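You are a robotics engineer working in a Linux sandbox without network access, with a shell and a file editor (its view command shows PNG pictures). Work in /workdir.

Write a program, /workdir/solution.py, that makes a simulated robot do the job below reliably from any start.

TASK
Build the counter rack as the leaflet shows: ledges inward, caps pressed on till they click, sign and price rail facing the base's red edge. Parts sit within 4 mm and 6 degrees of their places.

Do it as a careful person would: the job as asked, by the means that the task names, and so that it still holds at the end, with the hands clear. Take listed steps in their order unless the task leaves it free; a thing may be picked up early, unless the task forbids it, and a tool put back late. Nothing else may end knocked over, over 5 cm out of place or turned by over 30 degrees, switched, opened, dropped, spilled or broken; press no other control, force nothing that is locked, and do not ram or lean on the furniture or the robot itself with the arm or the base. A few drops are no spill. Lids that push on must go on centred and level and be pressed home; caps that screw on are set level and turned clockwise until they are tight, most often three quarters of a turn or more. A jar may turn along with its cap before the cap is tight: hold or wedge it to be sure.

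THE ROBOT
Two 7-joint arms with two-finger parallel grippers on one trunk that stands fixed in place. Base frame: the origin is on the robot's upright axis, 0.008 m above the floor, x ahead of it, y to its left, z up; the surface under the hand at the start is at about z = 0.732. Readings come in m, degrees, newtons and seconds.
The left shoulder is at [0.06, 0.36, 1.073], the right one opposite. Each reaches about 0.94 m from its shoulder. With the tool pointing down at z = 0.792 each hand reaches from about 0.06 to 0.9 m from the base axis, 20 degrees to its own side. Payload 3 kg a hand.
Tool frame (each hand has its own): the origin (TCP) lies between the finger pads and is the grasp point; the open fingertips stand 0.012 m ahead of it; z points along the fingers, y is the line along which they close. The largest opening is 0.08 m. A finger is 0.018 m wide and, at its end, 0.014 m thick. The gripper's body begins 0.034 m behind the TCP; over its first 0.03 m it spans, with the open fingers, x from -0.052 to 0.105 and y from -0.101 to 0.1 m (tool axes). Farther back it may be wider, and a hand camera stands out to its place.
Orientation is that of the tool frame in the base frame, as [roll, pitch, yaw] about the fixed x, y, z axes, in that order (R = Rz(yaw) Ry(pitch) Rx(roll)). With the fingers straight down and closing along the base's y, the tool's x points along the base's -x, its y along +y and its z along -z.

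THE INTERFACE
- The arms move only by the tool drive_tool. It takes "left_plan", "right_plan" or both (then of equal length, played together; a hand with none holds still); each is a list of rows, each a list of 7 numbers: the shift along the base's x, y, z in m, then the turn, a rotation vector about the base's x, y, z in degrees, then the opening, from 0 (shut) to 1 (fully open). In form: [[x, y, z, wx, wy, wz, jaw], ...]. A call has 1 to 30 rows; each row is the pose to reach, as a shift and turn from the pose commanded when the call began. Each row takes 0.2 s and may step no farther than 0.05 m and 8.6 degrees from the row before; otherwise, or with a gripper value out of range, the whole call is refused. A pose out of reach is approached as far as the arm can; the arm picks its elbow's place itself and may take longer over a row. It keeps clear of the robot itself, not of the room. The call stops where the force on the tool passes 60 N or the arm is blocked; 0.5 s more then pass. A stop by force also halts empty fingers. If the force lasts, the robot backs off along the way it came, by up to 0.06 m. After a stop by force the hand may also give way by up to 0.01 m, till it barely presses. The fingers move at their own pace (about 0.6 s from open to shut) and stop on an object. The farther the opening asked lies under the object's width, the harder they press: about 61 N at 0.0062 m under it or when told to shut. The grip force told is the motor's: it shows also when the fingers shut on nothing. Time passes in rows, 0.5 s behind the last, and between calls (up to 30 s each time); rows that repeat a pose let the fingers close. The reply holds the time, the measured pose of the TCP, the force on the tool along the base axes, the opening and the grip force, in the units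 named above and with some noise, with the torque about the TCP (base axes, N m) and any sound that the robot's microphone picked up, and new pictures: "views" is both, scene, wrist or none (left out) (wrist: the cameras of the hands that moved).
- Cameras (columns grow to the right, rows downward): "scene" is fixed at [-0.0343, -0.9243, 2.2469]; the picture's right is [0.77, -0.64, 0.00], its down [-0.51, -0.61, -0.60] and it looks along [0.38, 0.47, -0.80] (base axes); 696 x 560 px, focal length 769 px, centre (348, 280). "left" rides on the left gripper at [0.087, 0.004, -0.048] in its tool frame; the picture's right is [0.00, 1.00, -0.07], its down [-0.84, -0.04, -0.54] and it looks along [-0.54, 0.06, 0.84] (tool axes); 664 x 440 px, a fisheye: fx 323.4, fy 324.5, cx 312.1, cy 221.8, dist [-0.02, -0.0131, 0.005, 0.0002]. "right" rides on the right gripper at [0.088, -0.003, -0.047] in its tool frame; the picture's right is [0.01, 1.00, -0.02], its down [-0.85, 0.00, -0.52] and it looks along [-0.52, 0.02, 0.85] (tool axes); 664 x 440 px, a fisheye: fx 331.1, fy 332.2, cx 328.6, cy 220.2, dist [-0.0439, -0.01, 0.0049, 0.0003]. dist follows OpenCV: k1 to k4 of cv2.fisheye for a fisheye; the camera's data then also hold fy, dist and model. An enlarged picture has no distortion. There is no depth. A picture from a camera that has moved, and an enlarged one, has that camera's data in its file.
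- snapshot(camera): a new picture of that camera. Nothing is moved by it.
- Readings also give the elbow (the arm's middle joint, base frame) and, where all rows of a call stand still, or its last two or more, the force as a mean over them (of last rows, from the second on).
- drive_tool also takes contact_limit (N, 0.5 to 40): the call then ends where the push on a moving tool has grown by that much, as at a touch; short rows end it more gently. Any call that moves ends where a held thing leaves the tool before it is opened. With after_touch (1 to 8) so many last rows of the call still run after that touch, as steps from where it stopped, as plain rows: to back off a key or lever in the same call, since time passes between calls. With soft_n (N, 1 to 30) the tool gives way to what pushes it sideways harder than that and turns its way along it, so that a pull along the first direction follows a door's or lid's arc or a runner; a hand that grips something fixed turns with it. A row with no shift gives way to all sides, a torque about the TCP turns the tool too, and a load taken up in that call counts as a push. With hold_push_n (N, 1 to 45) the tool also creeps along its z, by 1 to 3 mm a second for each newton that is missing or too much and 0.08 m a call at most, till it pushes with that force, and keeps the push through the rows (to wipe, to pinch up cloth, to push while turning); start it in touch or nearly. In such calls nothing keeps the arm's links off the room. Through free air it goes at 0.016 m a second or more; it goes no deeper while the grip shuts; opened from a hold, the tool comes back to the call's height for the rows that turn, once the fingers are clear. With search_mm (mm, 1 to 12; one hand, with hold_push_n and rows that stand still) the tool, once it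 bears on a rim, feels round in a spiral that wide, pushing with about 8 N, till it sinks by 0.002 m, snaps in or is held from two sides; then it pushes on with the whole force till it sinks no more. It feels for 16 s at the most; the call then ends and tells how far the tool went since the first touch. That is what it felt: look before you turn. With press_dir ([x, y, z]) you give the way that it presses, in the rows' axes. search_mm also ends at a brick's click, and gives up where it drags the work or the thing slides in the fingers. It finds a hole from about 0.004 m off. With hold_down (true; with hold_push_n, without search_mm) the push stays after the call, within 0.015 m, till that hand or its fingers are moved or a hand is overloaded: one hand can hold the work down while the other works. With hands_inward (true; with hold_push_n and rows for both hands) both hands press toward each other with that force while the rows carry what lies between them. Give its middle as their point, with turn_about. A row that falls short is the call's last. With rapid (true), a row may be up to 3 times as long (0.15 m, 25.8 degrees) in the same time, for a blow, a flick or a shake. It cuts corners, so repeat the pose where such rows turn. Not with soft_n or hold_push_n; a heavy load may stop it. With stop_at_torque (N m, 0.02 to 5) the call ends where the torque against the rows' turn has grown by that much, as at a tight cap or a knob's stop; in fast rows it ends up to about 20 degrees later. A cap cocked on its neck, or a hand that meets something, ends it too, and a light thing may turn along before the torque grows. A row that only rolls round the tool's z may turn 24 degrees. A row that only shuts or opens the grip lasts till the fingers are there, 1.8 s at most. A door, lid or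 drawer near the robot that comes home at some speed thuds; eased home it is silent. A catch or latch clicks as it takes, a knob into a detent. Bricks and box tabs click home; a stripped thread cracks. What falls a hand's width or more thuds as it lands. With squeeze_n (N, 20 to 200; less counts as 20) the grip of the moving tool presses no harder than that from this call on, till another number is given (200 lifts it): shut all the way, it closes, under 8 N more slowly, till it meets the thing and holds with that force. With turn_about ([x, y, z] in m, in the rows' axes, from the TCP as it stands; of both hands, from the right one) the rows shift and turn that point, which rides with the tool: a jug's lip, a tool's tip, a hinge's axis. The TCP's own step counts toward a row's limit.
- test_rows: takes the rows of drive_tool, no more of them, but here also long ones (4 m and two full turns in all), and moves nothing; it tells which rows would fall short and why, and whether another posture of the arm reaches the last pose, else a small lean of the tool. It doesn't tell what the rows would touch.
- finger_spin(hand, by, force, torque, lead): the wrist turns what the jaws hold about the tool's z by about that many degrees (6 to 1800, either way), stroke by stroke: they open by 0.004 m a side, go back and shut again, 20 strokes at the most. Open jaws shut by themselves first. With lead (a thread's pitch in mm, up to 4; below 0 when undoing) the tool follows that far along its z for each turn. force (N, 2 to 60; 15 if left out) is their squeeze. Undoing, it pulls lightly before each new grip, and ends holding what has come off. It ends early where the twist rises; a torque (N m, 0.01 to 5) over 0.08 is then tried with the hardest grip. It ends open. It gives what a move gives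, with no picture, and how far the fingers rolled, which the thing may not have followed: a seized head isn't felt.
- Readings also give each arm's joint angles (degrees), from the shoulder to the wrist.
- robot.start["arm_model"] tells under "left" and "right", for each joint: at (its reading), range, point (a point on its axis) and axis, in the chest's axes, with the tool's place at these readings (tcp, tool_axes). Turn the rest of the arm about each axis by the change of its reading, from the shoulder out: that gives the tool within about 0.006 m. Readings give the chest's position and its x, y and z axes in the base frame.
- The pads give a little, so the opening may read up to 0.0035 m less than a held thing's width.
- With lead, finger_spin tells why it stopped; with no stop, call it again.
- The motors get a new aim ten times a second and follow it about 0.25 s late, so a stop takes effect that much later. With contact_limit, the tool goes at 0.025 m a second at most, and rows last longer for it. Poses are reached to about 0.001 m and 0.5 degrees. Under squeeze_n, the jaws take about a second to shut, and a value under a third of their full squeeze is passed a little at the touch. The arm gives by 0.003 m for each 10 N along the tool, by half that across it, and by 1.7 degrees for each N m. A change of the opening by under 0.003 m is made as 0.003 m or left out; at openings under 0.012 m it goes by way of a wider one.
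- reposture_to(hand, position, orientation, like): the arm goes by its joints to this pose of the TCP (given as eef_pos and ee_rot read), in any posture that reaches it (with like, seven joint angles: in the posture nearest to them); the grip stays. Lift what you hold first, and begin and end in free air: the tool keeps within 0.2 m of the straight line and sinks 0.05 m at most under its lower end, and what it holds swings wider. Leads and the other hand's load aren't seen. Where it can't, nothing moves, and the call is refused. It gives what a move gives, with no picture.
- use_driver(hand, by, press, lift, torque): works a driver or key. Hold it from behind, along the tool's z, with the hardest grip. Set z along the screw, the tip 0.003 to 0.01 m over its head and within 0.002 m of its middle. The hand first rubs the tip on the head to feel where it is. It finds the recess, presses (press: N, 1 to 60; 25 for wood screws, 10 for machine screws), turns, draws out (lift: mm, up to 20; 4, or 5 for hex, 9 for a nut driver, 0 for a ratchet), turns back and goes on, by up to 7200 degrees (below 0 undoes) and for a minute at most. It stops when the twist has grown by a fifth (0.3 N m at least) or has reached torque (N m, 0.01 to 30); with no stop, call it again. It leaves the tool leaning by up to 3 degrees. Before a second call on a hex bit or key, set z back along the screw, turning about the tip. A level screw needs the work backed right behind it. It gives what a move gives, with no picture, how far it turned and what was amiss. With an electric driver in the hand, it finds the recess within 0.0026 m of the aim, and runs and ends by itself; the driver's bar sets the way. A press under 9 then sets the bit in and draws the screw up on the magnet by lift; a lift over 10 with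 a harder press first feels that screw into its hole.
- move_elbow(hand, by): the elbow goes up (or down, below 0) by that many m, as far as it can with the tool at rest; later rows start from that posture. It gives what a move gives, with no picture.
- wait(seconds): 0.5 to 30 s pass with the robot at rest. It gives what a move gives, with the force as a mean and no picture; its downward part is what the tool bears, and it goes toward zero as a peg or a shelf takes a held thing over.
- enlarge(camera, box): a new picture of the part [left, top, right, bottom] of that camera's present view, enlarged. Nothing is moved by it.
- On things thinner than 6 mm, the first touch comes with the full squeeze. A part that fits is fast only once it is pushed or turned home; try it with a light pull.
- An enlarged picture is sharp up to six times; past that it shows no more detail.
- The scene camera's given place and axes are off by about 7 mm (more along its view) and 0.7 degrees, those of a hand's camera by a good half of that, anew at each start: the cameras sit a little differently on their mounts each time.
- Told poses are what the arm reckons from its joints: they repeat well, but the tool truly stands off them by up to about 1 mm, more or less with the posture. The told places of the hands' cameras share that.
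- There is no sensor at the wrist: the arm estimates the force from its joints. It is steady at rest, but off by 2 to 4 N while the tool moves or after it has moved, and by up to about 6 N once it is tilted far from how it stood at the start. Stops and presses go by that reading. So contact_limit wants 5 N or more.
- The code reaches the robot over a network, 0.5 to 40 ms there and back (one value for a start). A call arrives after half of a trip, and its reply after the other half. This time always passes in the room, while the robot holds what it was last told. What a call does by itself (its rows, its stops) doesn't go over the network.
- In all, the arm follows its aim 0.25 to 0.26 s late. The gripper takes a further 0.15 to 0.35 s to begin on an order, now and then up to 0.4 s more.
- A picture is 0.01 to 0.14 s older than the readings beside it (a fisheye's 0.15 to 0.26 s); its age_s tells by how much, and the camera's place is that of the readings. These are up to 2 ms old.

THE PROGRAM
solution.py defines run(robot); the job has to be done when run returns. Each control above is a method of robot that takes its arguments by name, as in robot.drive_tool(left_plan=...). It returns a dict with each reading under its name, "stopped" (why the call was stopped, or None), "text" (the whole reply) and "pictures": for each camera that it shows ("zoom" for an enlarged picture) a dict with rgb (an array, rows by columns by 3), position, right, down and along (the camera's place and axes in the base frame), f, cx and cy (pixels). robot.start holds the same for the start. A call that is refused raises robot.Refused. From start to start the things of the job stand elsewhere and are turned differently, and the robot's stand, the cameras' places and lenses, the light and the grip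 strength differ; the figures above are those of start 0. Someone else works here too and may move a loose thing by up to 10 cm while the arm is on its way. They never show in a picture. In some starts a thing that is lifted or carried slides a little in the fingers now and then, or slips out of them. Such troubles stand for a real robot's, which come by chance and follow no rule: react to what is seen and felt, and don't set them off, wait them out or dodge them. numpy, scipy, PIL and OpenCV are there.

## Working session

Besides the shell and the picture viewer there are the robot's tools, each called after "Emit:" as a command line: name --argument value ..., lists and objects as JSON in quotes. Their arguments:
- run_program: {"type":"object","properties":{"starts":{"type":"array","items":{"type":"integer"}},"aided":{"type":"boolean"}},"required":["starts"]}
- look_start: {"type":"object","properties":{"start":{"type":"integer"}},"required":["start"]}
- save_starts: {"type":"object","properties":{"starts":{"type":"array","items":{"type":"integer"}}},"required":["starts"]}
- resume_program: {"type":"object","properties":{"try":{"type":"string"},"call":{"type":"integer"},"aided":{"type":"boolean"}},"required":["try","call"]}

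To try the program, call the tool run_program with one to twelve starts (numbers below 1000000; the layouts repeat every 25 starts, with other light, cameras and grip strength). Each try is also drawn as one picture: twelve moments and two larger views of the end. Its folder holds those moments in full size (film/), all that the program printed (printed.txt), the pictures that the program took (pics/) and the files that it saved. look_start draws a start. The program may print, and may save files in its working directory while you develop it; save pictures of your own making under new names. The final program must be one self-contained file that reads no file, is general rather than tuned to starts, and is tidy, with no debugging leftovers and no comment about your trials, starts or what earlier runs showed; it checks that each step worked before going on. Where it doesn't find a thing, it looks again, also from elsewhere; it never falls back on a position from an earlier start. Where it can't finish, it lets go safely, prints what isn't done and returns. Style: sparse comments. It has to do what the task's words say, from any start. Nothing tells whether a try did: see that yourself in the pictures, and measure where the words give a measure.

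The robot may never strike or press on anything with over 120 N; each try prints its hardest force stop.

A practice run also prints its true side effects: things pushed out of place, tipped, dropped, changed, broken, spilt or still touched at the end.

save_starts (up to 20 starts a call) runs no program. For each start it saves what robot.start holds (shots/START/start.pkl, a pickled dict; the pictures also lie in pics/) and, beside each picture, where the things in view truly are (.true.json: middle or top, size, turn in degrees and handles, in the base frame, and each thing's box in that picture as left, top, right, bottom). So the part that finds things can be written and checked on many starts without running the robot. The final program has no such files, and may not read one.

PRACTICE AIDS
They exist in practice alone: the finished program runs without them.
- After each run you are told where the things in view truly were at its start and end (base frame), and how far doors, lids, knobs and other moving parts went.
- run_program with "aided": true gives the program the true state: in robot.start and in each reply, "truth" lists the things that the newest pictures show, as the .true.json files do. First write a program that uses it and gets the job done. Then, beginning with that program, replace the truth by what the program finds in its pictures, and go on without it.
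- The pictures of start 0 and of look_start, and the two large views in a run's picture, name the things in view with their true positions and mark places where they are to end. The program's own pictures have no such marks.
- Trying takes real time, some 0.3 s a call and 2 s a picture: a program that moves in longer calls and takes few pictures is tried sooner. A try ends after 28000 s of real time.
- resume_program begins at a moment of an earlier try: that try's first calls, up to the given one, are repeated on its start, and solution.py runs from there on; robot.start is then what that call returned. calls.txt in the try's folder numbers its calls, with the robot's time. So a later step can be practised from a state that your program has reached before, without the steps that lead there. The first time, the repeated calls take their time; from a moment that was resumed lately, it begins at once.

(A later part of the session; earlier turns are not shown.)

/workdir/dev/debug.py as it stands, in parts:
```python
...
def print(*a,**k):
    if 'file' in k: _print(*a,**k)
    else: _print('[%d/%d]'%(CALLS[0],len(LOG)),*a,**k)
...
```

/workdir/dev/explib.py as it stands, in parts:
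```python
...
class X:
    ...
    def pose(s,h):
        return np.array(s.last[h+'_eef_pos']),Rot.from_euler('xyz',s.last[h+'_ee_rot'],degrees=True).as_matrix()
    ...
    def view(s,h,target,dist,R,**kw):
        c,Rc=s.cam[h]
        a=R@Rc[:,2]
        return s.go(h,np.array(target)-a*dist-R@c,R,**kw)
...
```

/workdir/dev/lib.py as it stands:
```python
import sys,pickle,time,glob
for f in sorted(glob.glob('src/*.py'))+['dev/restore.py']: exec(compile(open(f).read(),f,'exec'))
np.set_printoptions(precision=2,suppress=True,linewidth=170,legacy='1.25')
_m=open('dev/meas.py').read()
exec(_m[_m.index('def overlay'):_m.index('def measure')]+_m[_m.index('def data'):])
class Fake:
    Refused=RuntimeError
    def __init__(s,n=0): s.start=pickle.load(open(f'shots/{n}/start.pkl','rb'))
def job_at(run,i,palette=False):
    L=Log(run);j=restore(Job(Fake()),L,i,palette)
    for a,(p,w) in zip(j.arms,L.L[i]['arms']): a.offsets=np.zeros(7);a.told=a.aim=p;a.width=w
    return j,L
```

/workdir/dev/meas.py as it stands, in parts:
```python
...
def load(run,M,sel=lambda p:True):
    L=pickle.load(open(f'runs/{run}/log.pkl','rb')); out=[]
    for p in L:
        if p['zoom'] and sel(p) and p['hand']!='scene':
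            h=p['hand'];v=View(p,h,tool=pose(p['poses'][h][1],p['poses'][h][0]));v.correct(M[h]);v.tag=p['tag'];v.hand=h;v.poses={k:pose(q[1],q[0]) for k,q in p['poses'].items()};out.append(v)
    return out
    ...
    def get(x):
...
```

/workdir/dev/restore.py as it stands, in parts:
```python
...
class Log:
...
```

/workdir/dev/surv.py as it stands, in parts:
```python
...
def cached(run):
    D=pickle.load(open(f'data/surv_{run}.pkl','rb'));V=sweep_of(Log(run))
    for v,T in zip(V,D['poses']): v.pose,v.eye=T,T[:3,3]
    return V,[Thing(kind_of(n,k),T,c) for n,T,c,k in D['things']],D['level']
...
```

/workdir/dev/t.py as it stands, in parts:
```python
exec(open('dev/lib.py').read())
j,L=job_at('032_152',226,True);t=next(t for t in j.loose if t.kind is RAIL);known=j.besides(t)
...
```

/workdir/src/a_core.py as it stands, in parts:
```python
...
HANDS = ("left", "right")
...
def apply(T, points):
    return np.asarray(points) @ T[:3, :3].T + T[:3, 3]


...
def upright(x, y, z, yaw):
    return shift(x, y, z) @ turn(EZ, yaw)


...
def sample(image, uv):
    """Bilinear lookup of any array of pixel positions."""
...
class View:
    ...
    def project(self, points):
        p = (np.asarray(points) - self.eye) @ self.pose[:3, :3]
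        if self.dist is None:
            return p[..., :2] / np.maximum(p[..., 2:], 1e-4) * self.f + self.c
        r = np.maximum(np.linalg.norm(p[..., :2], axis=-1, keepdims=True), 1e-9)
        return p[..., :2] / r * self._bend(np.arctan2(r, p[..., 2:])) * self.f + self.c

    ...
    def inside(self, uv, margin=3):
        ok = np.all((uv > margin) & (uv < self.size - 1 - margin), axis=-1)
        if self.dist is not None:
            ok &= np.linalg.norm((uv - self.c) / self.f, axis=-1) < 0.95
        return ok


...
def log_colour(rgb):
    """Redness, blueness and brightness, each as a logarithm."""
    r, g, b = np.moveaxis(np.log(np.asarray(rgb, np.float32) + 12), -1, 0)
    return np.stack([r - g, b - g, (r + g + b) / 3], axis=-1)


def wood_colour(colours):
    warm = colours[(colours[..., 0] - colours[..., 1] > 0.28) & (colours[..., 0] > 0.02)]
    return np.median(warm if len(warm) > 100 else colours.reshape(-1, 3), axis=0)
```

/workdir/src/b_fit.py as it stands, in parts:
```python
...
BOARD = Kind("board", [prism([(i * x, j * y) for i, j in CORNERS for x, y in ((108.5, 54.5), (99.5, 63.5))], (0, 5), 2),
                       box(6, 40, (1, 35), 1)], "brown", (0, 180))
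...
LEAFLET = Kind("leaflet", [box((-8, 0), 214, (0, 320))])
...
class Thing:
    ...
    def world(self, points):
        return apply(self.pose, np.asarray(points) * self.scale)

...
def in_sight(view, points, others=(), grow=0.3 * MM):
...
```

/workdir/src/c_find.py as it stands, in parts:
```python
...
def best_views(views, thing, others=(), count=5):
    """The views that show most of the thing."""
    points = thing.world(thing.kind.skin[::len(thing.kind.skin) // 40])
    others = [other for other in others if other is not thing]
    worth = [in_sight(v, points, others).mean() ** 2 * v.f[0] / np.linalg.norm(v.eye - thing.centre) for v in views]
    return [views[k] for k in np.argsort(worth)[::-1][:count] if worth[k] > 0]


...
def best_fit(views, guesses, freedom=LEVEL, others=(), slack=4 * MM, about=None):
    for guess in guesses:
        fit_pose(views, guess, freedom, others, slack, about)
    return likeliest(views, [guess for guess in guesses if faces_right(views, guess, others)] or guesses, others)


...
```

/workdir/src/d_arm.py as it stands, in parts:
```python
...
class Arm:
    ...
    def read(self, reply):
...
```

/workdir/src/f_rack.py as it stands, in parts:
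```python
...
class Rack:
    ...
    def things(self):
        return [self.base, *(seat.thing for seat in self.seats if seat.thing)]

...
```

View /workdir/pics/m1.png

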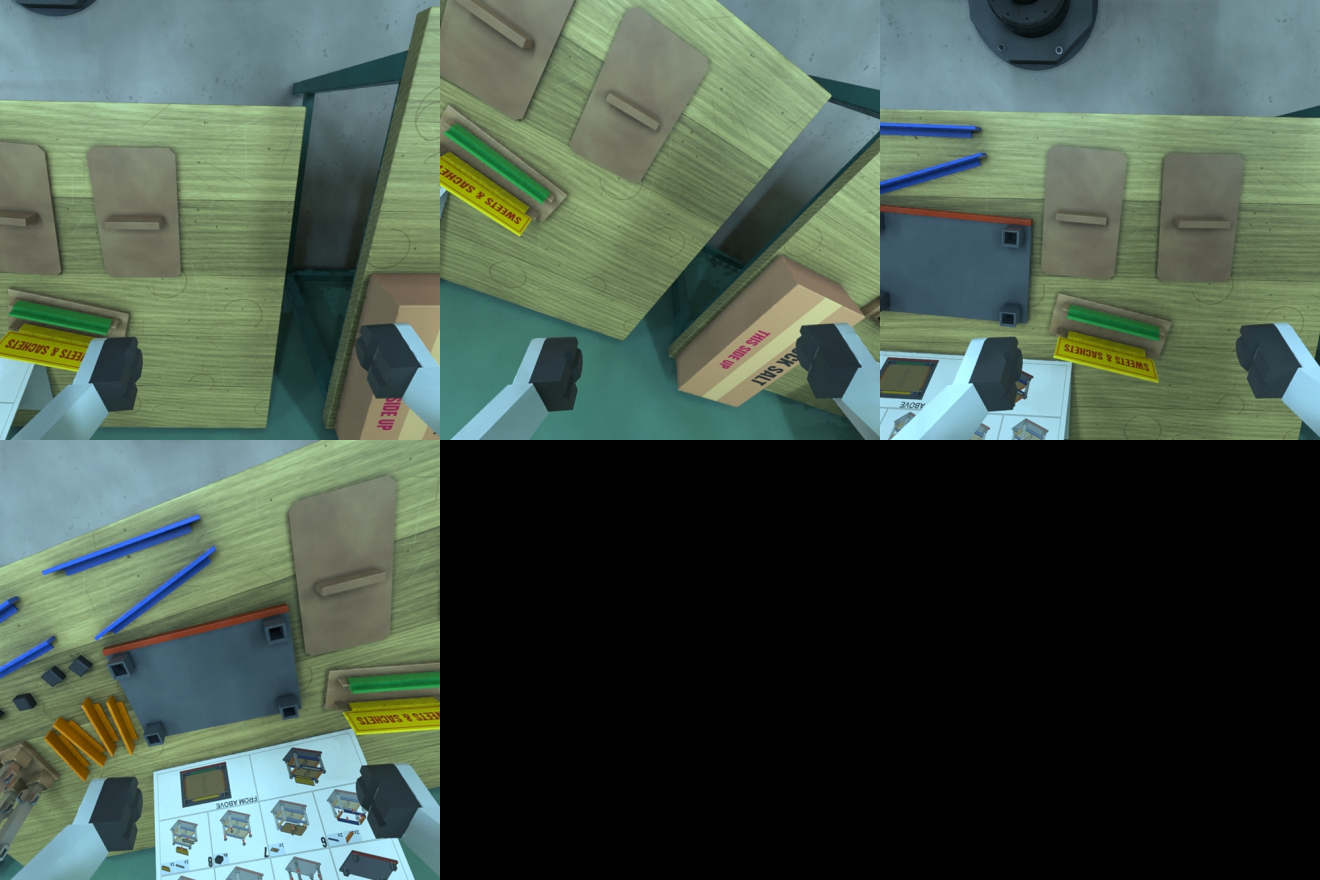

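```bash
cd /workdir && export OMP_NUM_THREADS=1; head -60 runs/044_start315/printed.txt; cat dev/debug.py; cat dev/restore.py; ls runs/*/log.pkl; cat data/surveys.txt | tr '\n' ' '; cat mk.sh final.sh; df -h /workdir | tail -1
```

```text
[71/20]    located base 0.28 [ 0.68 -0.03] 0.43
[71/20]    located base 0.1 [ 0.66 -0.18] 0.3
[71/20]    located board 0.08 [ 0.89 -0.67] 0.53
[71/20]    located board 0.05 [ 0.64 -0.61] 0.39
[71/20]    located board 0.04 [ 0.53 -0.6 ] 0.37
[71/20]    located board 0.03 [ 0.88 -0.51] 0.38
[71/20]    located board 0.03 [ 0.78 -0.61] 0.47
[71/20]    located post 0.85 [ 0.78 -0.45] 0.83
[71/20]    located post 0.81 [ 0.84 -0.45] 0.81
[71/20]    located post 0.81 [ 0.84 -0.52] 0.73
[71/20]    located post 0.78 [ 0.78 -0.51] 0.83
[71/20]    located long beam 0.86 [ 0.54 -0.07] 0.81
[71/20]    located long beam 0.83 [ 0.61 -0.07] 0.66
[71/20]    located long beam 0.81 [ 0.62 -0.35] 0.94
[71/20]    located long beam 0.81 [ 0.55 -0.36] 0.96
[71/20]    located short beam 0.48 [ 0.78 -0.28] 0.93
[71/20]    located short beam 0.45 [ 0.8  -0.24] 0.91
[71/20]    located short beam 0.38 [ 0.8  -0.33] 0.93
[71/20]    located short beam 0.3 [ 0.82 -0.37] 0.96
[71/20]    located board 0.09 [ 0.89 -0.67] 0.55
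[71/20]    located board 0.05 [ 0.64 -0.61] 0.42
[71/20]    located board 0.04 [ 0.54 -0.6 ] 0.37
[71/20]    located board 0.03 [ 0.87 -0.59] 0.51
[71/20]    located cap 0.62 [ 0.68 -0.44] 0.98
[71/20]    located cap 0.53 [ 0.51 -0.76] 0.34
[71/20]    located cap 0.4 [ 0.51 -0.74] 0.39
[71/20]    located cap 0.39 [ 0.73 -0.82] 0.0
[71/20]    located cap 0.39 [ 0.67 -0.23] 0.98
[71/20]    located cap 0.37 [ 0.68 -0.36] 0.98
[71/20]    located cap 0.36 [ 0.66 -0.29] 0.98
[71/20]    located price rail 0.78 [0.89 0.23] 0.97
[71/20]    located sign 0.8 [0.93 0.22] 0.77
[78/22]    confirm post 0.9 [0.64 0.18] 0.29
[78/22]    confirm post 0.91 [0.58 0.04] 0.46
[78/22]    confirm post 0.88 [0.71 0.07] 0.36
[78/22]    confirm post 0.89 [0.58 0.02] 0.06
[78/22]    confirm post 0.9 [-0.  0.] 0.0
[78/22]    confirm post 0.91 [-0.  0.] 0.0
[78/22]    confirm post 0.88 [ 0. -0.] 0.0
[78/22]    confirm post 0.89 [ 0. -0.] 0.0
[92/26]    hunt board 0.60 -0.07 [ 0.96 -0.92  0.77] 178 low 0.8
[92/26] Setback: there is no free place to look from
[104/30]    hunt board 0.50 -0.08 [ 0.99 -0.92  0.77] 7 low 23.5
[104/30] Setback: there is no free place to look from
[116/34]    hunt board 0.58 0.00 [ 0.96 -0.9   0.77] 177 low -2.1
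[119/35] Setback: there is no free place to look from
[131/39]    hunt board 0.54 -0.10 [ 1.   -0.92  0.77] 8 low 7.9
[131/39] Setback: there is no free place to look from
[144/43]    hunt board 0.57 -0.09 [ 0.97 -0.93  0.76] 178 low -3.6
[144/43] Setback: there is no free place to look from
[156/47]    hunt board 0.52 -0.12 [ 0.99 -0.92  0.74] 0 low 0.0
[156/47] Setback: there is no free place to look from
[168/51]    hunt board 0.55 -0.02 [ 0.98 -0.91  0.77] 3 low 20.8
[168/51] Setback: there is no free place to look from
[180/55]    hunt board 0.56 -0.08 [ 1.   -0.92  0.77] 8 low 8.1
[180/55] Setback: there is no free place to look from
[192/59]    hunt board 0.51 0.00 [ 0.96 -0.92  0.77] 173 low -0.1
[195/60] Setback: there is no free place to look from
[207/64]    hunt board 0.57 -0.01 [ 0.97 -0.91  0.77] 1 low 22.8
[207/64] Setback: there is no free place to look from


# ---- debug harness
import pickle,time,traceback
np.set_printoptions(precision=2,suppress=True,linewidth=170)
_run=run;LOG=[];VIEWS=[];JOB=[];CALLS=[0]
_init=Job.__init__
RESUME=None
def _i(self,robot):
    if RESUME: robot.start=dict(robot.start,pictures={h:robot._r.snapshot(camera=h)['pictures'][h] for h in HANDS})
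    _init(self,robot);JOB.append(self)
    if RESUME: restore(self,Log(RESUME[0]),RESUME[1])
Job.__init__=_i
_look=Arm.look
def _l(self,*a,**k):
    v=_look(self,*a,**k);j=JOB[0]
    if len(LOG)==20:
        for e,w in zip(LOG,VIEWS): e['view'].update(pose=w.pose,eye=w.eye);w.cache={}
    d=dict(v.__dict__,cache={},blockers=[],rgb=cv2.imencode('.jpg',v.rgb,[cv2.IMWRITE_JPEG_QUALITY,97,cv2.IMWRITE_JPEG_SAMPLING_FACTOR,cv2.IMWRITE_JPEG_SAMPLING_FACTOR_444])[1])
    VIEWS.append(v) if len(VIEWS)<20 else 0
    LOG.append(dict(view=d,arms=[(a.pose,a.width) for a in j.arms],call=CALLS[0],by=[f.name for f in traceback.extract_stack()[-6:-1]],held=j.things.index(self.held) if self.held else None,grip=self.grip,
        lost=[(t.kind.name,t.pose,t.taken_from) for t in j.lost],bench=(j.bench.level,j.bench.sides),
        things=[(t.kind.name,t.pose,t.scale,len(t.kind.skin)) for t in j.things]))
    return v
Arm.look=_l
class Spy:
    def __init__(self,robot): self._r=robot;self.start=robot.start;self.Refused=robot.Refused;self.f=open('trace.txt','w');self.truth=[];self.h='left'
    def __getattr__(self,name):
        def call(**k):
            r=getattr(self._r,name)(**k);CALLS[0]+=1
            h=self.h=k['hand'] if 'hand' in k else 'left' if 'left_plan' in k else 'right' if 'right_plan' in k else self.h
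            extra=[l for l in r['text'].split('\n') if not l.startswith(('left_','right_','left joints','right joints','time_s','chest'))]
            if name!='enlarge': print(CALLS[0],name,r.get('time_s'),traceback.extract_stack()[-3].name,h,r.get(h+'_eef_pos'),r.get(h+'_contact_force'),r.get(h+'_gripper_width'),' '.join(extra)[:300],file=self.f)
            if 'heard' in r['text']: print('  HEARD',re.findall('heard.*',r['text']))
            if 'leant' in r['text']: print('  LEANT',re.findall('.*leant.*',r['text']))
            if r.get('truth'): self.truth.append((CALLS[0],r['truth']))
            return r
        return call
DROPS={}
DROP=[None,None];DICE=[];DROPPED=[]
_take=Fitter.take
def _t(self,arm,thing,grasp):
    if not DICE: DICE.append(np.random.default_rng(int(self.robot.start['pictures']['left']['rgb'].sum())%100000))
    d=DICE[0];DROP[:]=None,thing
    if thing not in DROPPED and d.random()<DROPS.get(thing.kind.name,0): DROP[0]=int(d.integers(6,44))
    _take(self,arm,thing,grasp)
Fitter.take=_t
_drive=drive_arms
def drive_arms(robot,plans,**o):
    a=next(iter(plans));P=list(plans[a])
    if a.held and a.held is DROP[1] and DROP[0] is not None and not o and len(P):
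        n=DROP[0];DROP[0]-=len(P)
        if DROP[0]<0:
            DROP[0]=None;DROPPED.append(a.held);P=(P+P[-1:]*3)[:n+3][:30];rows=a.rows(P)
            for r in rows[-3:]: r[6]=min(1,(a.width+.014)/.08)
            print('DROP',a.held.kind.name,n,a.held.moved(P[-2]@a.grip).centre)
            a.read(robot.drive_tool(**{a.hand+'_plan':rows}));a.aim=P[-1]
            return _drive(robot,{a:[a.aim]}) or 'regripped'
    return _drive(robot,plans,**o)
_print=print
def print(*a,**k):
    if 'file' in k: _print(*a,**k)
    else: _print('[%d/%d]'%(CALLS[0],len(LOG)),*a,**k)
def run(robot):
    spy=Spy(robot);t0=time.time();c0=time.process_time()
    try: _run(spy)
    except Exception: print(traceback.format_exc()[-1500:])
    pickle.dump(dict(log=LOG,truth=spy.truth),open('log.pkl','wb'));spy.f.close()
    _print(' '*3000,'\nreal %.0f cpu %.0f mem %d'%(time.time()-t0,time.process_time()-c0,__import__('resource').getrusage(0).ru_maxrss/1024))

import pickle
ALLK=[BASE,POST,LONG,SHORT,BOARD,CAP,RAIL,SIGN,LEAFLET,POST_STAND,POST_CUP,SIGN_STAND]
def kind_of(n,k): return min([K for K in ALLK if K.name==n],key=lambda K:abs(len(K.skin)-k))
class Log:
    def __init__(s,run):
        if 'start' not in run: run=run.replace('_','_start')
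        D=pickle.load(open(f'/workdir/runs/{run}/log.pkl','rb'));s.L=D['log'];s.truth=dict(D['truth']);s.start=D.get('start')
    def view(s,i):
        v=View.__new__(View);v.__dict__=dict(s.L[i]['view'],cache={});v.rgb=cv2.imdecode(v.rgb,1);return v
    def things(s,i): return [Thing(kind_of(n,k),T if np.isscalar(c) else T@turn(EY,10),np.max(c)) for n,T,c,k in s.L[i]['things']]
def seat_all(T,skip=None):
    R=Rack(next(t for t in T if t.kind is BASE))
    for seat in R.seats:
        try: P=seat.place()
        except AttributeError: break
        c=Thing(seat.kind,P,R.base.scale).centre
        seat.thing=next((t for t in T if t.kind is seat.kind and t is not skip and np.linalg.norm(t.centre-c)<.006),None)
        seat.clicked=bool(seat.thing) and seat.kind is CAP
    return R
def restore(j,L,i,palette=True):
    from scipy.optimize import least_squares
    e=L.L[i];T=L.things(i);j.bench=Bench(*e['bench']);j.scale=T[0].scale
    for a in j.arms:
        a.crank,a.neck,a.sense=.088,.207,-a.side
        V=[x['view'] for x in L.L[22:] if x['view']['hand']==a.hand][:60]
        def res(x):
            D=[inv(v['pose'])@twist(x[6:]@v['screws'])@v['told']@twist(x[:6]) for v in V]
            return np.concatenate([np.append(d[:3,3],rotvec(d[:3,:3])) for d in D]+[x*1e-3])
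        x=least_squares(res,np.zeros(13)).x;a.mount,a.offsets=twist(x[:6]),x[6:]
        if e['held'] is not None and e['view']['hand']==a.hand: a.held,a.grip,a.jaw=T[e['held']],e['grip'],0.0
    j.rack=seat_all(T,None if e['held'] is None else T[e['held']]);j.stock=T
    for n,P,Q in e['lost']:
        t=Thing(kind_of(n,0),P,j.scale);t.lost,t.taken_from=True,Q;T.append(t)
    for t in T:
        if t.kind in (SIGN,RAIL,POST): t.home=min([u.pose for u in L.things(23) if u.kind is t.kind],key=lambda P:apart(P,t.pose)[0])
    j.sited=len(j.rack.things)>1 or apart(j.rack.base.pose,L.things(21)[0].pose)[0]>.03
    if j.sited:
        j.planned=finished_rack(j.rack.base.moved(j.rack.base.pose)).things[:-2];j.reserved=[j.planned[0].world(box(0.11,0.17,0.0))]
    j.palette=Palette([L.view(k) for k in range(20)],L.things(22),j.bench) if palette else True
    return j
runs/010_start0/log.pkl
runs/014_start0/log.pkl
runs/014_start26/log.pkl
runs/014_start4/log.pkl
runs/014_start9/log.pkl
runs/016_start0/log.pkl
runs/016_start9/log.pkl
runs/019_start27/log.pkl
runs/020_start27/log.pkl
runs/021_start27/log.pkl
runs/023_start27/log.pkl
runs/026_start110/log.pkl
runs/026_start111/log.pkl
runs/026_start129/log.pkl
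runs/026_start132/log.pkl
runs/026_start133/log.pkl
runs/026_start134/log.pkl
runs/026_start152/log.pkl
runs/026_start156/log.pkl
runs/026_start157/log.pkl
runs/026_start176/log.pkl
runs/027_start134/log.pkl
runs/029_start26/log.pkl
runs/030_start26/log.pkl
runs/031_start26/log.pkl
runs/034_start84/log.pkl
runs/035_start17/log.pkl
runs/036_start14/log.pkl
runs/038_start38/log.pkl
runs/040_start21/log.pkl
runs/040_start22/log.pkl
runs/041_start303/log.pkl
runs/041_start304/log.pkl
runs/041_start305/log.pkl
runs/043_start307/log.pkl
runs/043_start312/log.pkl
runs/044_start315/log.pkl
017_0 017_10 017_2 017_3 017_5 017_6 017_9 018_26 018_27 018_29 018_32 018_33 018_36 026_110 026_111 026_129 026_132 026_133 026_134 026_152 026_156 026_157 026_176 cat src/*.py dev/restore.py dev/debug.py dev/opts.py > solution.py && python3 -c "import solution"
cat src/*.py | grep -v '#D$' > solution.py && python3 -c "import solution"
/dev/vda        252G  3.2G   78G   4% /
```

```bash
cd /workdir && export OMP_NUM_THREADS=1; ls shots | tr '\n' ' '; echo; ls shots/110 shots/110/pics 2>/dev/null; cat src/d_arm.py | sed -n 1,256p
```

```text
0 1 10 100 101 102 103 104 105 106 107 108 109 11 110 111 125 126 127 128 129 130 131 132 133 134 135 136 150 151 152 153 154 155 156 157 158 159 160 161 175 176 177 2 3 301 302 33 4 5 6 7 8 9 
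shots/110:
pics
start.pkl

shots/110/pics:
000_left.json
000_left.png
000_left.true.json
000_right.json
000_right.png
000_right.true.json
000_scene.json
000_scene.png
000_scene.true.json


# ---------------------------------------------------------------- arms

DOWN = pose(np.diag([-1.0, 1.0, -1.0]))
Posture = namedtuple("Posture", "elbow wrist spare_reach roll bend spin forearm")


def tool_pose(at, yaw=0.0, pitch=0.0, roll=0.0):
    """Fingers down and the camera toward the robot at zero; pitch lifts the camera's side."""
    return upright(*at, yaw) @ DOWN @ turn(EY, pitch) @ turn(EX, roll)


def lean_and_yaw(T):
    axis = np.cross(-EZ, T[:3, 2])
    lean = unit(axis) * np.arctan2(np.linalg.norm(axis), -T[2, 2])
    return lean, yaw_of(twist([0, 0, 0, *-lean]) @ T @ DOWN)


def fingers(tool, width):
    return [Thing(FINGER, tool @ turn(EZ, side) @ shift(y=width / 2)) for side in (0, 180)]


def hand_parts(tool, width):
    return [Thing(HAND, tool), *fingers(tool, width)]


def drive_arms(robot, plans, **options):
    """Plays each arm's poses as rows; returns why the arms stopped short, or None."""
    for row in range(0, max(map(len, plans.values())), 30):
        parts = {arm: poses[row:row + 30] for arm, poses in plans.items()}
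        reply = robot.drive_tool(**{f"{arm.hand}_plan": arm.rows(part) for arm, part in parts.items()}, **options)
        stopped = reply["stopped"] or next(iter(re.findall("out of reach|leant on something", reply["text"])), None)
        for arm, part in parts.items():
            arm.read(reply)
            arm.aim = arm.pose if stopped else part[-1]
            arm.check_hold()
        if stopped:
            return stopped
    return None


class Arm:
    def __init__(self, robot, hand):
        self.robot, self.hand = robot, hand
        start = robot.start
        model = start["arm_model"][hand]
        chest = pose(np.transpose(start["chest axes"]), start["chest position"])
        self.points, self.axes = apply(chest, model["point"]), np.array(model["axis"]) @ chest[:3, :3].T
        self.rest, self.spin_range = np.array(model["at"]), model["range"][6]
        self.mount, self.offsets, self.misses, self.balks = np.eye(4), np.zeros(7), [], 0
        self.held, self.grip, self.heard, self.lookout = None, np.eye(4), "", None
        self.read(start)
        self.aim, self.jaw = self.pose, self.width
        self.shoulder, elbow, wrist = self.points[[0, 3, 5]]
        self.upper, self.fore = np.linalg.norm(elbow - self.shoulder), np.linalg.norm(wrist - elbow)
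        self.droop = np.arccos(abs(unit(wrist - elbow) @ self.axes[4]))
        wrist = apply(inv(self.pose), wrist)
        self.crank, self.neck = np.hypot(*wrist[:2]), -wrist[2]
        self.sense = np.sign(self.axes[6] @ self.pose[:3, 2])
        self.side = np.sign(self.shoulder[1])
        self.lens = View(start["pictures"][hand])
        self.bracket = inv(self.pose) @ self.lens.told

    def read(self, reply):
        def own(name):
            return np.array(reply[f"{self.hand}_{name}"], float)

        told = pose(Rotation.from_euler("xyz", own("ee_rot"), degrees=True).as_matrix(), own("eef_pos"))
        self.force, self.width = own("contact_force"), float(own("gripper_width"))
        T, self.screws = np.eye(4), np.zeros((7, 6))
        for k, angle in enumerate(own("joint angles") - self.rest):
            axis = T[:3, :3] @ self.axes[k]
            self.screws[k] = *np.cross(apply(T, self.points[k]), axis), *axis
            T = T @ pose(at=self.points[k]) @ turn(self.axes[k], angle) @ pose(at=-self.points[k])
        self.told, self.reply = told, reply
        self.heard += reply["text"]
        if self.held:
            self.held.pose = self.pose @ self.grip

    def check_hold(self):
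        if self.held and self.width < MM:
            thing, self.held = self.held, None
            thing.lost = True
            raise Trouble(f"a {thing.kind.name} slipped out of the fingers")

    @property
    def pose(self):
        return twist(self.offsets @ self.screws) @ self.told

    @property
    def camera(self):
        return self.bracket @ self.mount

    def posture(self, poses):
        """How the arm stands for each pose, with the elbow up."""
        poses = np.reshape(poses, (-1, 4, 4))
        z = poses[:, :3, 2]
        flange = poses[:, :3, 3] - self.neck * z
        forearm, bend = unit(unit(flange - self.shoulder) - 0.5 * EZ), 180
        for _ in range(4):
            back = -unit(forearm - (forearm * z).sum(1, keepdims=True) * z)
            wrist = flange + self.crank * back
            span = np.linalg.norm(wrist - self.shoulder, axis=1, keepdims=True)
            out = (wrist - self.shoulder) / span
            up = unit(EZ - out[:, 2:] * out)
            rise = np.arccos(np.clip((self.fore ** 2 + span ** 2 - self.upper ** 2) / (2 * self.fore * span), -1, 1))
            elbow = wrist - self.fore * (np.cos(rise) * out - np.sin(rise) * up)
            forearm = np.cos(rise + self.droop) * out - np.sin(rise + self.droop) * up
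            bend = np.minimum(bend, np.degrees(np.arctan2(-(forearm * back).sum(1), (forearm * z).sum(1))))
        x = poses[:, :3, 0]
        spin = self.sense * np.degrees(np.arctan2((np.cross(back, x) * z).sum(1), (back * x).sum(1)))
        roll = np.degrees(np.arccos(np.clip((np.cross(z, back) * np.cross(up, out)).sum(1), -1, 1)))
        middle, spare = np.mean(self.spin_range), self.upper + self.fore - span[:, 0]
        return Posture(elbow, wrist, spare, roll, bend, middle + wrap(spin - middle), forearm)

    def strain(self, poses):
        """0 for a comfortable pose, 1 at the limit of what the arm can do."""
        _, _, spare, roll, bend, spin, _ = self.posture(poses)
        room = np.minimum(spin - self.spin_range[0], self.spin_range[1] - spin)
        return np.max([0 * spare, (0.04 - spare) / 0.034, (spare - 0.38) / 0.06, (roll - 100) / 35,
                       (28 - bend) / 22, (bend - 120) / 35, (28 - room) / 20], axis=0)

    def between(self, A, B, step, angle, eased=False):
        """Poses from A (left out) to B, turning the way round that the last joint allows."""
        (lean_a, yaw_a), (lean_b, yaw_b) = lean_and_yaw(A), lean_and_yaw(B)
        spun = -self.sense * np.diff(self.posture([A, B]).spin)[0]
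        yaw = spun + wrap(yaw_b - yaw_a - spun)
        turned = abs(yaw) + np.degrees(np.linalg.norm(lean_b - lean_a))
        n = max(1, int(np.ceil(max(apart(A, B)[0] / step, turned / angle))))
        far = apart(A, B)[0] > 5 * MM or turned > 2
        paces = [0.3, 0.7] + [1] * (n - 2) + [0.6, 0.25] if eased and far else [1] * n
        return [twist([*(A[:3, 3] + k * (B - A)[:3, 3]), *(lean_a + k * (lean_b - lean_a))])
                @ turn(EZ, yaw_a + k * yaw) @ DOWN for k in np.cumsum(paces) / sum(paces)]

    def limbs(self, tool):
        _, (wrist,), *_, (forearm,) = self.posture(tool)
        hinge = unit(np.cross(tool[:3, 2], wrist - tool[:3, 3]))
        return [Thing(kind, pose(np.column_stack([np.cross(hinge, z), -self.side * hinge, z]), wrist))
                for kind, z in ((WRIST, tool[:3, 2]), (FOREARM, -forearm))]

    @property
    def parts(self):
        return hand_parts(self.pose, self.width) + self.limbs(self.pose)

    def rows(self, poses):
        return np.array([[*(T - self.aim)[:3, 3], *np.degrees(rotvec(T[:3, :3] @ self.aim[:3, :3].T)),
                          np.clip(self.jaw / 0.08, 0, 1)] for T in poses]).tolist()

    def drive(self, poses, **options):
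        return drive_arms(self.robot, {self: poses}, **options)

    def go(self, *goals, step=0.035):
        legs = [(A, B) for A, B in zip((self.aim, *goals), goals) if not np.allclose(A, B)]
        stopped = self.drive([T for A, B in legs for T in self.between(A, B, step, 7.5, eased=True)])
        if stopped and np.any(np.greater(apart(self.pose, goals[-1]), (2 * MM, 1))):
            raise Trouble(f"the {self.hand} arm stopped on its way ({stopped})")

    def swing(self, goal):
        """Goes a long way in stages, and brings the elbow back up where it has sagged."""
        for stage in self.between(self.aim, goal, 0.25, 130):
            self.go(stage)
            if np.linalg.norm(self.posture(self.pose).elbow - self.reply[f"{self.hand}_elbow"]) > 0.035:
                self.read(self.robot.move_elbow(hand=self.hand, by=0.3))
                self.check_hold()

    def reaches(self, goal, step=4 * MM, force=8):
        """Feels its way to the goal; False if a touch ends the move short of it."""
        touched = self.drive(self.between(self.aim, goal, step, 2), contact_limit=force)
        return not touched or apart(self.pose, goal)[0] < 2.5 * MM

    def trim(self, within=0.6 * MM):
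        """Takes out what the tool, or the far corners of what it holds, stand off their aim."""
        goal = self.aim
        points = self.held.moved(self.grip).corners if self.held else box(0.03, 0.03, 0.0)
        for _ in range(3):
            miss = (np.abs(apply(goal, points) - apply(self.pose, points)) * (1, 1, 0.4)).max()
            if miss < within:
                break
            gain = 1.0 if miss > 1.5 * MM else 0.55
            turned = rotvec(goal[:3, :3] @ self.pose[:3, :3].T)
            step = twist(gain * np.append((goal - self.pose)[:3, 3], turned))
            if self.drive([pose(step[:3, :3] @ self.aim[:3, :3], self.aim[:3, 3] + step[:3, 3])]):
                return
        self.aim = goal

    def set_jaw(self, width, **options):
        self.jaw = width
        return self.drive([self.aim], **options)

    def open_wide(self):
        if not self.held and self.jaw < 0.08:
            self.set_jaw(0.08)

    @contextlib.contextmanager
    def attempt(self, tool):
        """Remembers the pose if what is tried there fails, so that the next plan differs."""
        try:
            yield
        except Trouble:
            self.misses.append(tool)
            self.balks += 1
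            raise

    def take_hold(self, thing, grasp):
        off = inv(self.pose) @ thing.pose @ grasp.tool
        self.held, self.balks = thing, 0
        self.grip = twist(np.append(off[:3, 3], rotvec(off[:3, :3])) * (1, 0, 1, 0, 1, 0)) @ grasp.grip

    def pinches(self, thing):
        """Whether a thing in that pose would lie against both pads."""
        x, y, z = apply(inv(self.pose), thing.world(thing.kind.skin)).T
        y = y[(np.abs(x) < 11 * MM) & (np.abs(z - 3.5 * MM) < 10 * MM)]
        return len(y) > 0 and np.allclose((-y.min(), y.max()), self.width / 2, atol=4 * MM)

    def let_go(self):
        self.held = None
        self.set_jaw(opening(max(self.width, 5 * MM)))

    @property
    def hold(self):
        return Grasp(inv(self.grip), self.grip, self.width, 0)

    @property
    def heard_click(self):
        return bool(re.search("heard:.*(snap|click)", self.heard))

    def stands_at(self, T):
        return T is not None and np.all(np.less(apart(self.aim, T), (0.01, 3)))

    def rest_for(self, seconds=0.5):
        self.read(self.robot.wait(seconds=seconds))
        self.check_hold()

    def viewpoint(self, target, distance, yaw=0.0, pitch=0.0, roll=0.0):
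        """Tool pose from which the camera looks at the target."""
        T = tool_pose((0, 0, 0), yaw, pitch, roll)
        return pose(at=target - apply(T @ self.camera, distance * EZ)) @ T

    def look(self, points=None, size=380, margin=15):
        """An enlarged picture round the points, or of the middle of the camera's view."""
        lens = self.lens
        lens.told = self.pose @ self.bracket
        lens.correct(self.mount)
        low, high = lens.c - size / 2, lens.c + size / 2
        if points is not None:
            uv = np.clip(lens.project(points), lens.c - 235, lens.c + 235)
            low, high = uv.min(0) - margin, uv.max(0) + margin
            grow = np.maximum(max(110, *(high - low) / 2) - (high - low), 0) / 2
            low, high = low - grow, high + grow
        low, high = np.clip(low, 0, lens.size - 40), np.clip(high, 40, lens.size)
        reply = self.robot.enlarge(camera=self.hand, box=[int(k) for k in (*low, *high)])
        self.heard += reply["text"]
        view = View(reply["pictures"]["zoom"], self.hand, self.pose, self.width, self.screws)
        view.correct(self.mount, self.offsets)
        return view
```

```bash
cd /workdir && cat src/c_fine.py; cat dev/ed.py; cat dev/p.sh; sed -n '/def overlay/,/def measure/p' dev/meas.py | head -50
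```

```text
# ---------------------------------------------------------------- calibration

def wooden(view, image):
    """Where a laid-out picture has the colour of the bench."""
    wood = wood_colour(log_colour(view.rgb[::6, ::6]))
    colour = log_colour(cv2.GaussianBlur(image, (0, 0), 1.5))
    return np.all(np.abs(colour - wood) < (0.18, 0.18 + 0.3 * abs(wood[1]), 0.8), axis=-1)


def grain(chart, view, z, things):
    """The bench's grain at even contrast, and where it shows."""
    image, valid = chart.draw(view, z)
    valid = np.uint8(valid & wooden(view, image))
    for thing in things:
        rays = thing.corners - view.eye
        shadow = view.eye + rays * (z - view.eye[2]) / np.minimum(rays[:, 2:], -0.02)
        cv2.fillConvexPoly(valid, cv2.convexHull(np.int32(chart.pixel(shadow))), 0)
    valid = np.float32(cv2.erode(valid, np.ones((11, 11), np.uint8)))

    def blur(a, sigma):
        return cv2.GaussianBlur(a * valid, (0, 0), sigma) / (cv2.GaussianBlur(valid, (0, 0), sigma) + 1e-4)

    grey = np.log(np.float32(image) @ np.float32([0.3, 0.5, 0.2]) + 10)
    fine = blur(grey, 1.0) - blur(grey, 4)
    return np.int8(np.clip(25 * valid * fine / np.sqrt(blur(fine ** 2, 7) + 1e-5), -127, 127).round()), valid > 0


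def match_grain(chart, a, b, reach, half=20):
    """Patches of one laid-out picture found in another: both places and a weight matrix."""
    image_a, image_b = np.float32(a[0]), np.float32(b[0])
    both = cv2.blur(np.float32(a[1] & b[1]), (2 * half + 1,) * 2)
    r = half + reach
    found = []
    for v, u in itertools.product(*(range(r, n - r, 3 * half // 2) for n in chart.shape)):
        if both[v, u] < 0.7:
            continue
        patch = image_a[v - half:v + half + 1, u - half:u + half + 1]
        score = cv2.matchTemplate(image_b[v - r:v + r + 1, u - r:u + r + 1], patch, cv2.TM_CCOEFF_NORMED)
        _, best, _, (i, j) = cv2.minMaxLoc(score)
        if best < 0.65 or not (0 < i < 2 * reach and 0 < j < 2 * reach):
            continue
        s = score[j - 1:j + 2, i - 1:i + 2].astype(float)
        cross = (s[2, 2] + s[0, 0] - s[0, 2] - s[2, 0]) / 4
        curve = -np.array([[s[1, 0] + s[1, 2] - 2 * best, cross], [cross, s[0, 1] + s[2, 1] - 2 * best]])
        values, axes = np.linalg.eigh(curve)
        if values[0] < 0.002:
            continue
        fine = np.linalg.solve(curve, [(s[1, 2] - s[1, 0]) / 2, (s[2, 1] - s[0, 1]) / 2])
        weight = (axes * np.minimum(values / 0.15, 1) ** 0.6).T[:, ::-1]
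        found.append((chart.place([(u, v), fine + (u + i - reach, v + j - reach)]), weight))
    return found


class Calibration:
    """Camera mounts, joint offsets and bench height that make the bench's grain agree between views."""

    PRIOR = np.tile([4 * MM] * 3 + [np.radians(0.4)] * 3 + [np.radians(0.035)] * 7, len(HANDS))

    def __init__(self, level):
        self.values = np.append(0 * self.PRIOR, level)

    @property
    def level(self):
        return self.values[-1]

    def errors(self, hand):
        own = self.values[:-1].reshape(len(HANDS), -1)[HANDS.index(hand)]
        return twist(own[:6]), own[6:]

    def improve(self, views, chart, reach, spread, things=()):
        laid = [grain(chart, view, self.level, things) for view in views]
        found = [(pair, *match) for pair in itertools.combinations(range(len(views)), 2)
                 for match in match_grain(chart, laid[pair[0]], laid[pair[1]], reach)]
        if len(found) < 10 * len(views):
            raise Trouble("the bench shows too little grain to check the cameras by")
        seen_by, places, weights = (np.array(k) for k in zip(*found))
        cameras = np.array([view.pose for view in views])[seen_by]
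        rays = np.insert(places, 2, self.level, 2) - cameras[..., :3, 3]
        rays = np.einsum("nkji,nkj->nki", cameras[..., :3, :3], rays)
        known = len(self.values)
        prior = np.concatenate([self.PRIOR, [1], np.tile([0.15 * MM] * 3 + [4e-4] * 3, len(views))])
        x = np.append(self.values, np.zeros(6 * len(views)))
        for width in spread * np.array([20, 10, 6, 3, 2, 1.5, 1, 1, 1]):
            twists = np.zeros((len(views), len(x), 6))
            for k, view in enumerate(views):
                axes, row = view.pose[:3, :3].T, 13 * HANDS.index(view.hand)
                own = np.block([[axes, 0 * axes], [np.cross(view.eye, axes), axes]])
                twists[k, row:row + 13] = np.vstack([own, view.screws])
                twists[k, known + 6 * k:known + 6 * k + 6] = own
            twists[:, known - 1, 2] = -1
            cameras = np.array([view.pose for view in views])[seen_by]
            d, eyes = np.einsum("nkij,nkj->nki", cameras[..., :3, :3], rays), cameras[..., :3, 3]
            spots = eyes + d * (self.level - eyes[..., 2:]) / d[..., 2:]
            miss = np.einsum("nij,nj->ni", weights, spots[:, 0, :2] - spots[:, 1, :2])
            slopes = np.zeros((len(miss), 2, len(views), 6))
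            for k, sign in enumerate((1, -1)):
                along = np.concatenate([weights, -weights @ (d[:, k, :2] / d[:, k, 2:])[..., None]], axis=2)
                slopes[np.arange(len(miss)), :, seen_by[:, k]] = sign * np.dstack(
                    [along, np.cross(spots[:, k, None], along)])
            trust = np.repeat(1 / (width + (miss ** 2).sum(1) / (4 * width)), 2)
            slopes = trust[:, None] * slopes.reshape(len(trust), -1) @ np.concatenate(twists, axis=1).T
            x -= np.linalg.solve(slopes.T @ slopes + np.diag(prior ** -2),
                                 slopes.T @ (trust * miss.ravel()) + x / prior ** 2)
            self.values = x[:known]
            for view, own in zip(views, x[known:].reshape(-1, 6)):
                mount, offsets = self.errors(view.hand)
                view.correct(mount @ twist(own), offsets)
def sub(f,a,b,n=1):
    f=f if '/' in f else 'src/'+f.replace('.py','')+'.py'
    s=open(f).read(); assert s.count(a)>=1,(f,a); assert n==0 or s.count(a)==n,(f,a,s.count(a)); open(f,'w').write(s.replace(a,b))
def cut(f,a,b,new):
    f=f if '/' in f else 'src/'+f.replace('.py','')+'.py'
    s=open(f).read(); i=s.index(a); j=s.index(b,i) if b else len(s); open(f,'w').write(s[:i]+new+s[j:])
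# sh dev/p.sh 017_0 from to [t]: printed lines between two call numbers (t: trace too)
d=runs/$(echo $1 | sed 's/_/_start/')
( awk -F'[[/]' -v a=$2 -v b=$3 '$2>=a && $2<=b {print $2, $0}' $d/printed.txt | grep -v seated; [ -n "$4" ] && awk -v a=$2 -v b=$3 '$1>=a && $1<=b {$2="";$3="";$4="";print $1,$0}' $d/trace.txt ) | sort -s -n -k1,1 | cut -d' ' -f2- | cut -c1-${W:-140}
def overlay(view,things,others=(),size=660,crop=True,pts=None):
    ms=[Marks(view,t,[*things,*others],spacing=3) for t in things]
    uv=np.concatenate([m.uv for m in ms]) if pts is None else view.project(pts)
    if crop and len(uv):
        lo,hi=uv.min(0)-12,uv.max(0)+12
    else: lo,hi=np.zeros(2),view.size
    k=size/max(hi-lo)
    im=cv2.warpAffine(view.rgb[...,::-1],np.array([[k,0,-lo[0]*k],[0,k,-lo[1]*k]]),(size,size),flags=cv2.INTER_CUBIC)
    for m in ms:
        for p,o,s in zip((m.uv-lo)*k,m.step,m.step):
            cv2.circle(im,tuple(np.round(p*8).astype(int)),6,(0,255,0) if o else (255,255,0) if s else (255,0,255),-1,cv2.LINE_AA,3)
    return im
def sheet(ims,out='pics/m1.png',cols=3):
    ims=list(ims)
    while len(ims)%cols: ims.append(np.zeros_like(ims[0]))
    cv2.imwrite(out,np.vstack([np.hstack(ims[i:i+cols]) for i in range(0,len(ims),cols)]))
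def measure(views,build,dims,poses,free,stages=(4,2,1,.6,.4,.4),dspread=2,fixed=(),tint=None):
```

```bash
cd /workdir && export OMP_NUM_THREADS=1; cat > dev/col.py <<'E'
exec(open('dev/lib.py').read())
import os
out={}
for f in sorted(glob.glob('runs/*/log.pkl')):
    r=f.split('/')[1]
    try:
        L=Log(r)
        if 'sweep' not in L.L[0].get('by',[]) and 'survey' not in L.L[0].get('by',[]): print(r,'no sweep',len(L.L));continue
        print(r,len(L.L),[e['view']['hand'][0] for e in L.L[:20]].count('l'),os.path.exists('data/surv_%s.pkl'%r.replace('start','')),bool(L.truth))
    except Exception as e: print(r,'ERR',e)
E
python3 dev/col.py; ls data
```

```text
010_start0 131 10 False True
014_start0 77 10 False True
014_start26 145 10 False True
014_start4 138 10 False True
014_start9 133 10 False True
016_start0 76 10 False True
016_start9 87 10 False True
019_start27 ERR list index out of range
020_start27 no sweep 54
021_start27 no sweep 99
023_start27 no sweep 65
026_start110 20 10 True True
026_start111 20 10 True True
026_start129 20 10 True True
026_start132 20 10 True True
026_start133 20 10 True True
026_start134 20 10 True True
026_start152 20 10 True True
026_start156 20 10 True True
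026_start157 20 10 True True
026_start176 20 10 True True
027_start134 229 10 False True
029_start26 ERR list index out of range
030_start26 ERR list index out of range
031_start26 no sweep 91
034_start84 46 10 False True
035_start17 204 10 False False
036_start14 no sweep 27
038_start38 no sweep 87
040_start21 205 10 False False
040_start22 212 10 False False
041_start303 213 10 False False
041_start304 205 10 False False
041_start305 200 10 False False
043_start307 206 10 False False
043_start312 122 10 False False
044_start315 127 10 False False
0.pkl
0_lay.pkl
10.pkl
10_lay.pkl
11.pkl
11_lay.pkl
2.pkl
26.pkl
26_lay.pkl
2_lay.pkl
3.pkl
3_lay.pkl
4.pkl
4_lay.pkl
5.pkl
5_lay.pkl
6.pkl
6_lay.pkl
7.pkl
7_lay.pkl
8.pkl
8_lay.pkl
9.pkl
9_lay.pkl
colours.pkl
full.txt
hunts_new.txt
ledge_027_start110.pkl
ledge_028_start111.pkl
ledge_032_start152.pkl
ledge_033_start50.pkl
ledge_034_start75.pkl
ledge_035_start12.pkl
rail42.pkl
src_bak1
src_bak2
src_bak3
src_bak4
src_bak5
src_bak6
src_bak7
src_bak8
src_bak9
surv_017_0.pkl
surv_017_10.pkl
surv_017_2.pkl
surv_017_3.pkl
surv_017_5.pkl
surv_017_6.pkl
surv_017_9.pkl
surv_018_26.pkl
surv_018_27.pkl
surv_018_29.pkl
surv_018_32.pkl
surv_018_33.pkl
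surv_018_36.pkl
surv_026_110.pkl
surv_026_111.pkl
surv_026_129.pkl
surv_026_132.pkl
surv_026_133.pkl
surv_026_134.pkl
surv_026_152.pkl
surv_026_156.pkl
surv_026_157.pkl
surv_026_176.pkl
surveys.txt
```

```bash
cd /workdir && export OMP_NUM_THREADS=1; echo "014_0 014_26 014_4 014_9 026_110 026_111 026_129 026_132 026_133 026_134 026_152 026_156 026_157 026_176 034_84 035_17 040_21 040_22 041_303 041_304 041_305 043_307 043_312 044_315" | tr ' ' '\n' > data/surveys.txt
cat > dev/col.py <<'E'
exec(open('dev/surv.py').read())
def scene(run):
    if os.path.exists(f'data/surv_{run}.pkl'): return cached(run)
    L=Log(run);V=[L.view(i) for i in range(20)];T=L.things(22);lv=T[0].pose[2,3]
    if run=='044_315':
        T=[t for t in T if t.kind is not BOARD]
        for x,y in ((.717,.386),(.697,.188)):
            G=[Thing(BOARD,upright(x,y,lv,a),T[0].scale) for a in range(-12,13,4)]
            T.append(best_fit(best_views(V,G[0]),G)[1])
    return V,T,lv
def finger_white(v):
    w=v.width/2
    P=apply(v.tool,[(0.0105,s*(w+y),z) for s in (-1,1) for y in np.linspace(.008,.016,5) for z in np.linspace(-.02,-.008,6)])
    uv=v.project(P);ok=v.inside(uv)
    return np.median(log_colour(sample(v.rgb,uv[ok])),axis=0)
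def colours(run):
    V,T,lv=scene(run);R={}
    for h in HANDS:
        S=defaultdict(list)
        for v in V:
            if v.hand!=h: continue
            S['finger'].append(finger_white(v)[None]);S['wood'].append(wood_colour(log_colour(v.rgb[::6,::6]))[None])
            for t in T:
                if not t.kind.tint and t.kind is not LEAFLET: continue
                m=t.kind.pieces[0];lo,hi=m.min(0),m.max(0);c=(lo+hi)/2;d=np.random.default_rng(0).uniform(-.35,.35,(60,3))*(hi-lo)+c
                if t.kind is LEAFLET: d[:,0]=lo[0]-.001
                else: d[:,2]=hi[2]+.0005
                P=t.world(d);ok=in_sight(v,P,T,0)
                if ok.any(): S[t.kind.name].append(log_colour(sample(v.rgb,v.project(P[ok]))))
            P=np.array([(x,y,lv+.001) for x in np.linspace(.52,.9,20) for y in np.linspace(-.45,.45,40)]);ok=in_sight(v,P,T,.004)
            S['bench'].append(log_colour(sample(v.rgb,v.project(P[ok]))))
        R[h]={k:np.median(np.concatenate(s),axis=0) for k,s in S.items()}
    return R
if 'col' in sys.argv[0]:
    D=pickle.load(open('data/cols.pkl','rb')) if os.path.exists('data/cols.pkl') else {}
    for r in sys.argv[1:]: D[r]=colours(r)
    pickle.dump(D,open('data/cols.pkl','wb'))
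    K=['finger','leaflet','bench','wood','board','base','short beam','sign','cap','post']
    print(' '*9,*['%-11s'%k[:11] for k in K])
    for r,R in D.items():
        for h in HANDS: print('%-8s'%r[4:],h[0],*['%5.2f %5.2f'%tuple(R[h].get(k,[np.nan]*2)[:2]) for k in K])
E
time python3 dev/col.py $(cat data/surveys.txt)
```

```text
Traceback (most recent call last):
  File "/workdir/dev/col.py", line 36, in <module>
    for r in sys.argv[1:]: D[r]=colours(r)
                                ~~~~~~~^^^
  File "/workdir/dev/col.py", line 28, in colours
    P=t.world(d);ok=in_sight(v,P,T,0)
                    ~~~~~~~~^^^^^^^^^
  File "src/b_fit.py", line 225, in in_sight
    close = seen & ((rays @ toward) ** 2 > toward @ toward - (other.radius + 2 * grow) ** 2)
                    ^^^^^^^^^^^^^^^^^^^^^^^^^^^^^^^^^^^^^^^^^^^^^^^^^^^^^^^^^^^^^^^^^^^^^^^
ValueError: operands could not be broadcast together with shapes (60,) (3,) 

real	0m3.157s
user	0m3.026s
sys	0m0.127s
```

Emit:
save_starts --starts '[1000,1001,1002,1003,1004,1005,1006,1007,1008,1009,1010,1011,1012,1013,1014,1015,1016,1017,1018,1019]'

```text
shots/1000: start.pkl, pics/000_scene.true.json, pics/000_right.true.json, pics/000_left.true.json
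shots/1001: start.pkl, pics/000_scene.true.json, pics/000_right.true.json, pics/000_left.true.json
shots/1002: start.pkl, pics/000_scene.true.json, pics/000_right.true.json, pics/000_left.true.json
shots/1003: start.pkl, pics/000_scene.true.json, pics/000_right.true.json, pics/000_left.true.json
shots/1004: start.pkl, pics/000_scene.true.json, pics/000_right.true.json, pics/000_left.true.json
shots/1005: start.pkl, pics/000_scene.true.json, pics/000_right.true.json, pics/000_left.true.json
shots/1006: start.pkl, pics/000_scene.true.json, pics/000_right.true.json, pics/000_left.true.json
shots/1007: start.pkl, pics/000_scene.true.json, pics/000_right.true.json, pics/000_left.true.json
shots/1008: start.pkl, pics/000_scene.true.json, pics/000_right.true.json, pics/000_left.true.json
shots/1009: start.pkl, pics/000_scene.true.json, pics/000_right.true.json, pics/000_left.true.json
shots/1010: start.pkl, pics/000_scene.true.json, pics/000_right.true.json, pics/000_left.true.json
shots/1011: start.pkl, pics/000_scene.true.json, pics/000_right.true.json, pics/000_left.true.json
shots/1012: start.pkl, pics/000_scene.true.json, pics/000_right.true.json, pics/000_left.true.json
shots/1013: start.pkl, pics/000_scene.true.json, pics/000_right.true.json, pics/000_left.true.json
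shots/1014: start.pkl, pics/000_scene.true.json, pics/000_right.true.json, pics/000_left.true.json
shots/1015: start.pkl, pics/000_scene.true.json, pics/000_right.true.json, pics/000_left.true.json
shots/1016: start.pkl, pics/000_scene.true.json, pics/000_right.true.json, pics/000_left.true.json
shots/1017: start.pkl, pics/000_scene.true.json, pics/000_right.true.json, pics/000_left.true.json
shots/1018: start.pkl, pics/000_scene.true.json, pics/000_right.true.json, pics/000_left.true.json
shots/1019: start.pkl, pics/000_scene.true.json, pics/000_right.true.json, pics/000_left.true.json
```

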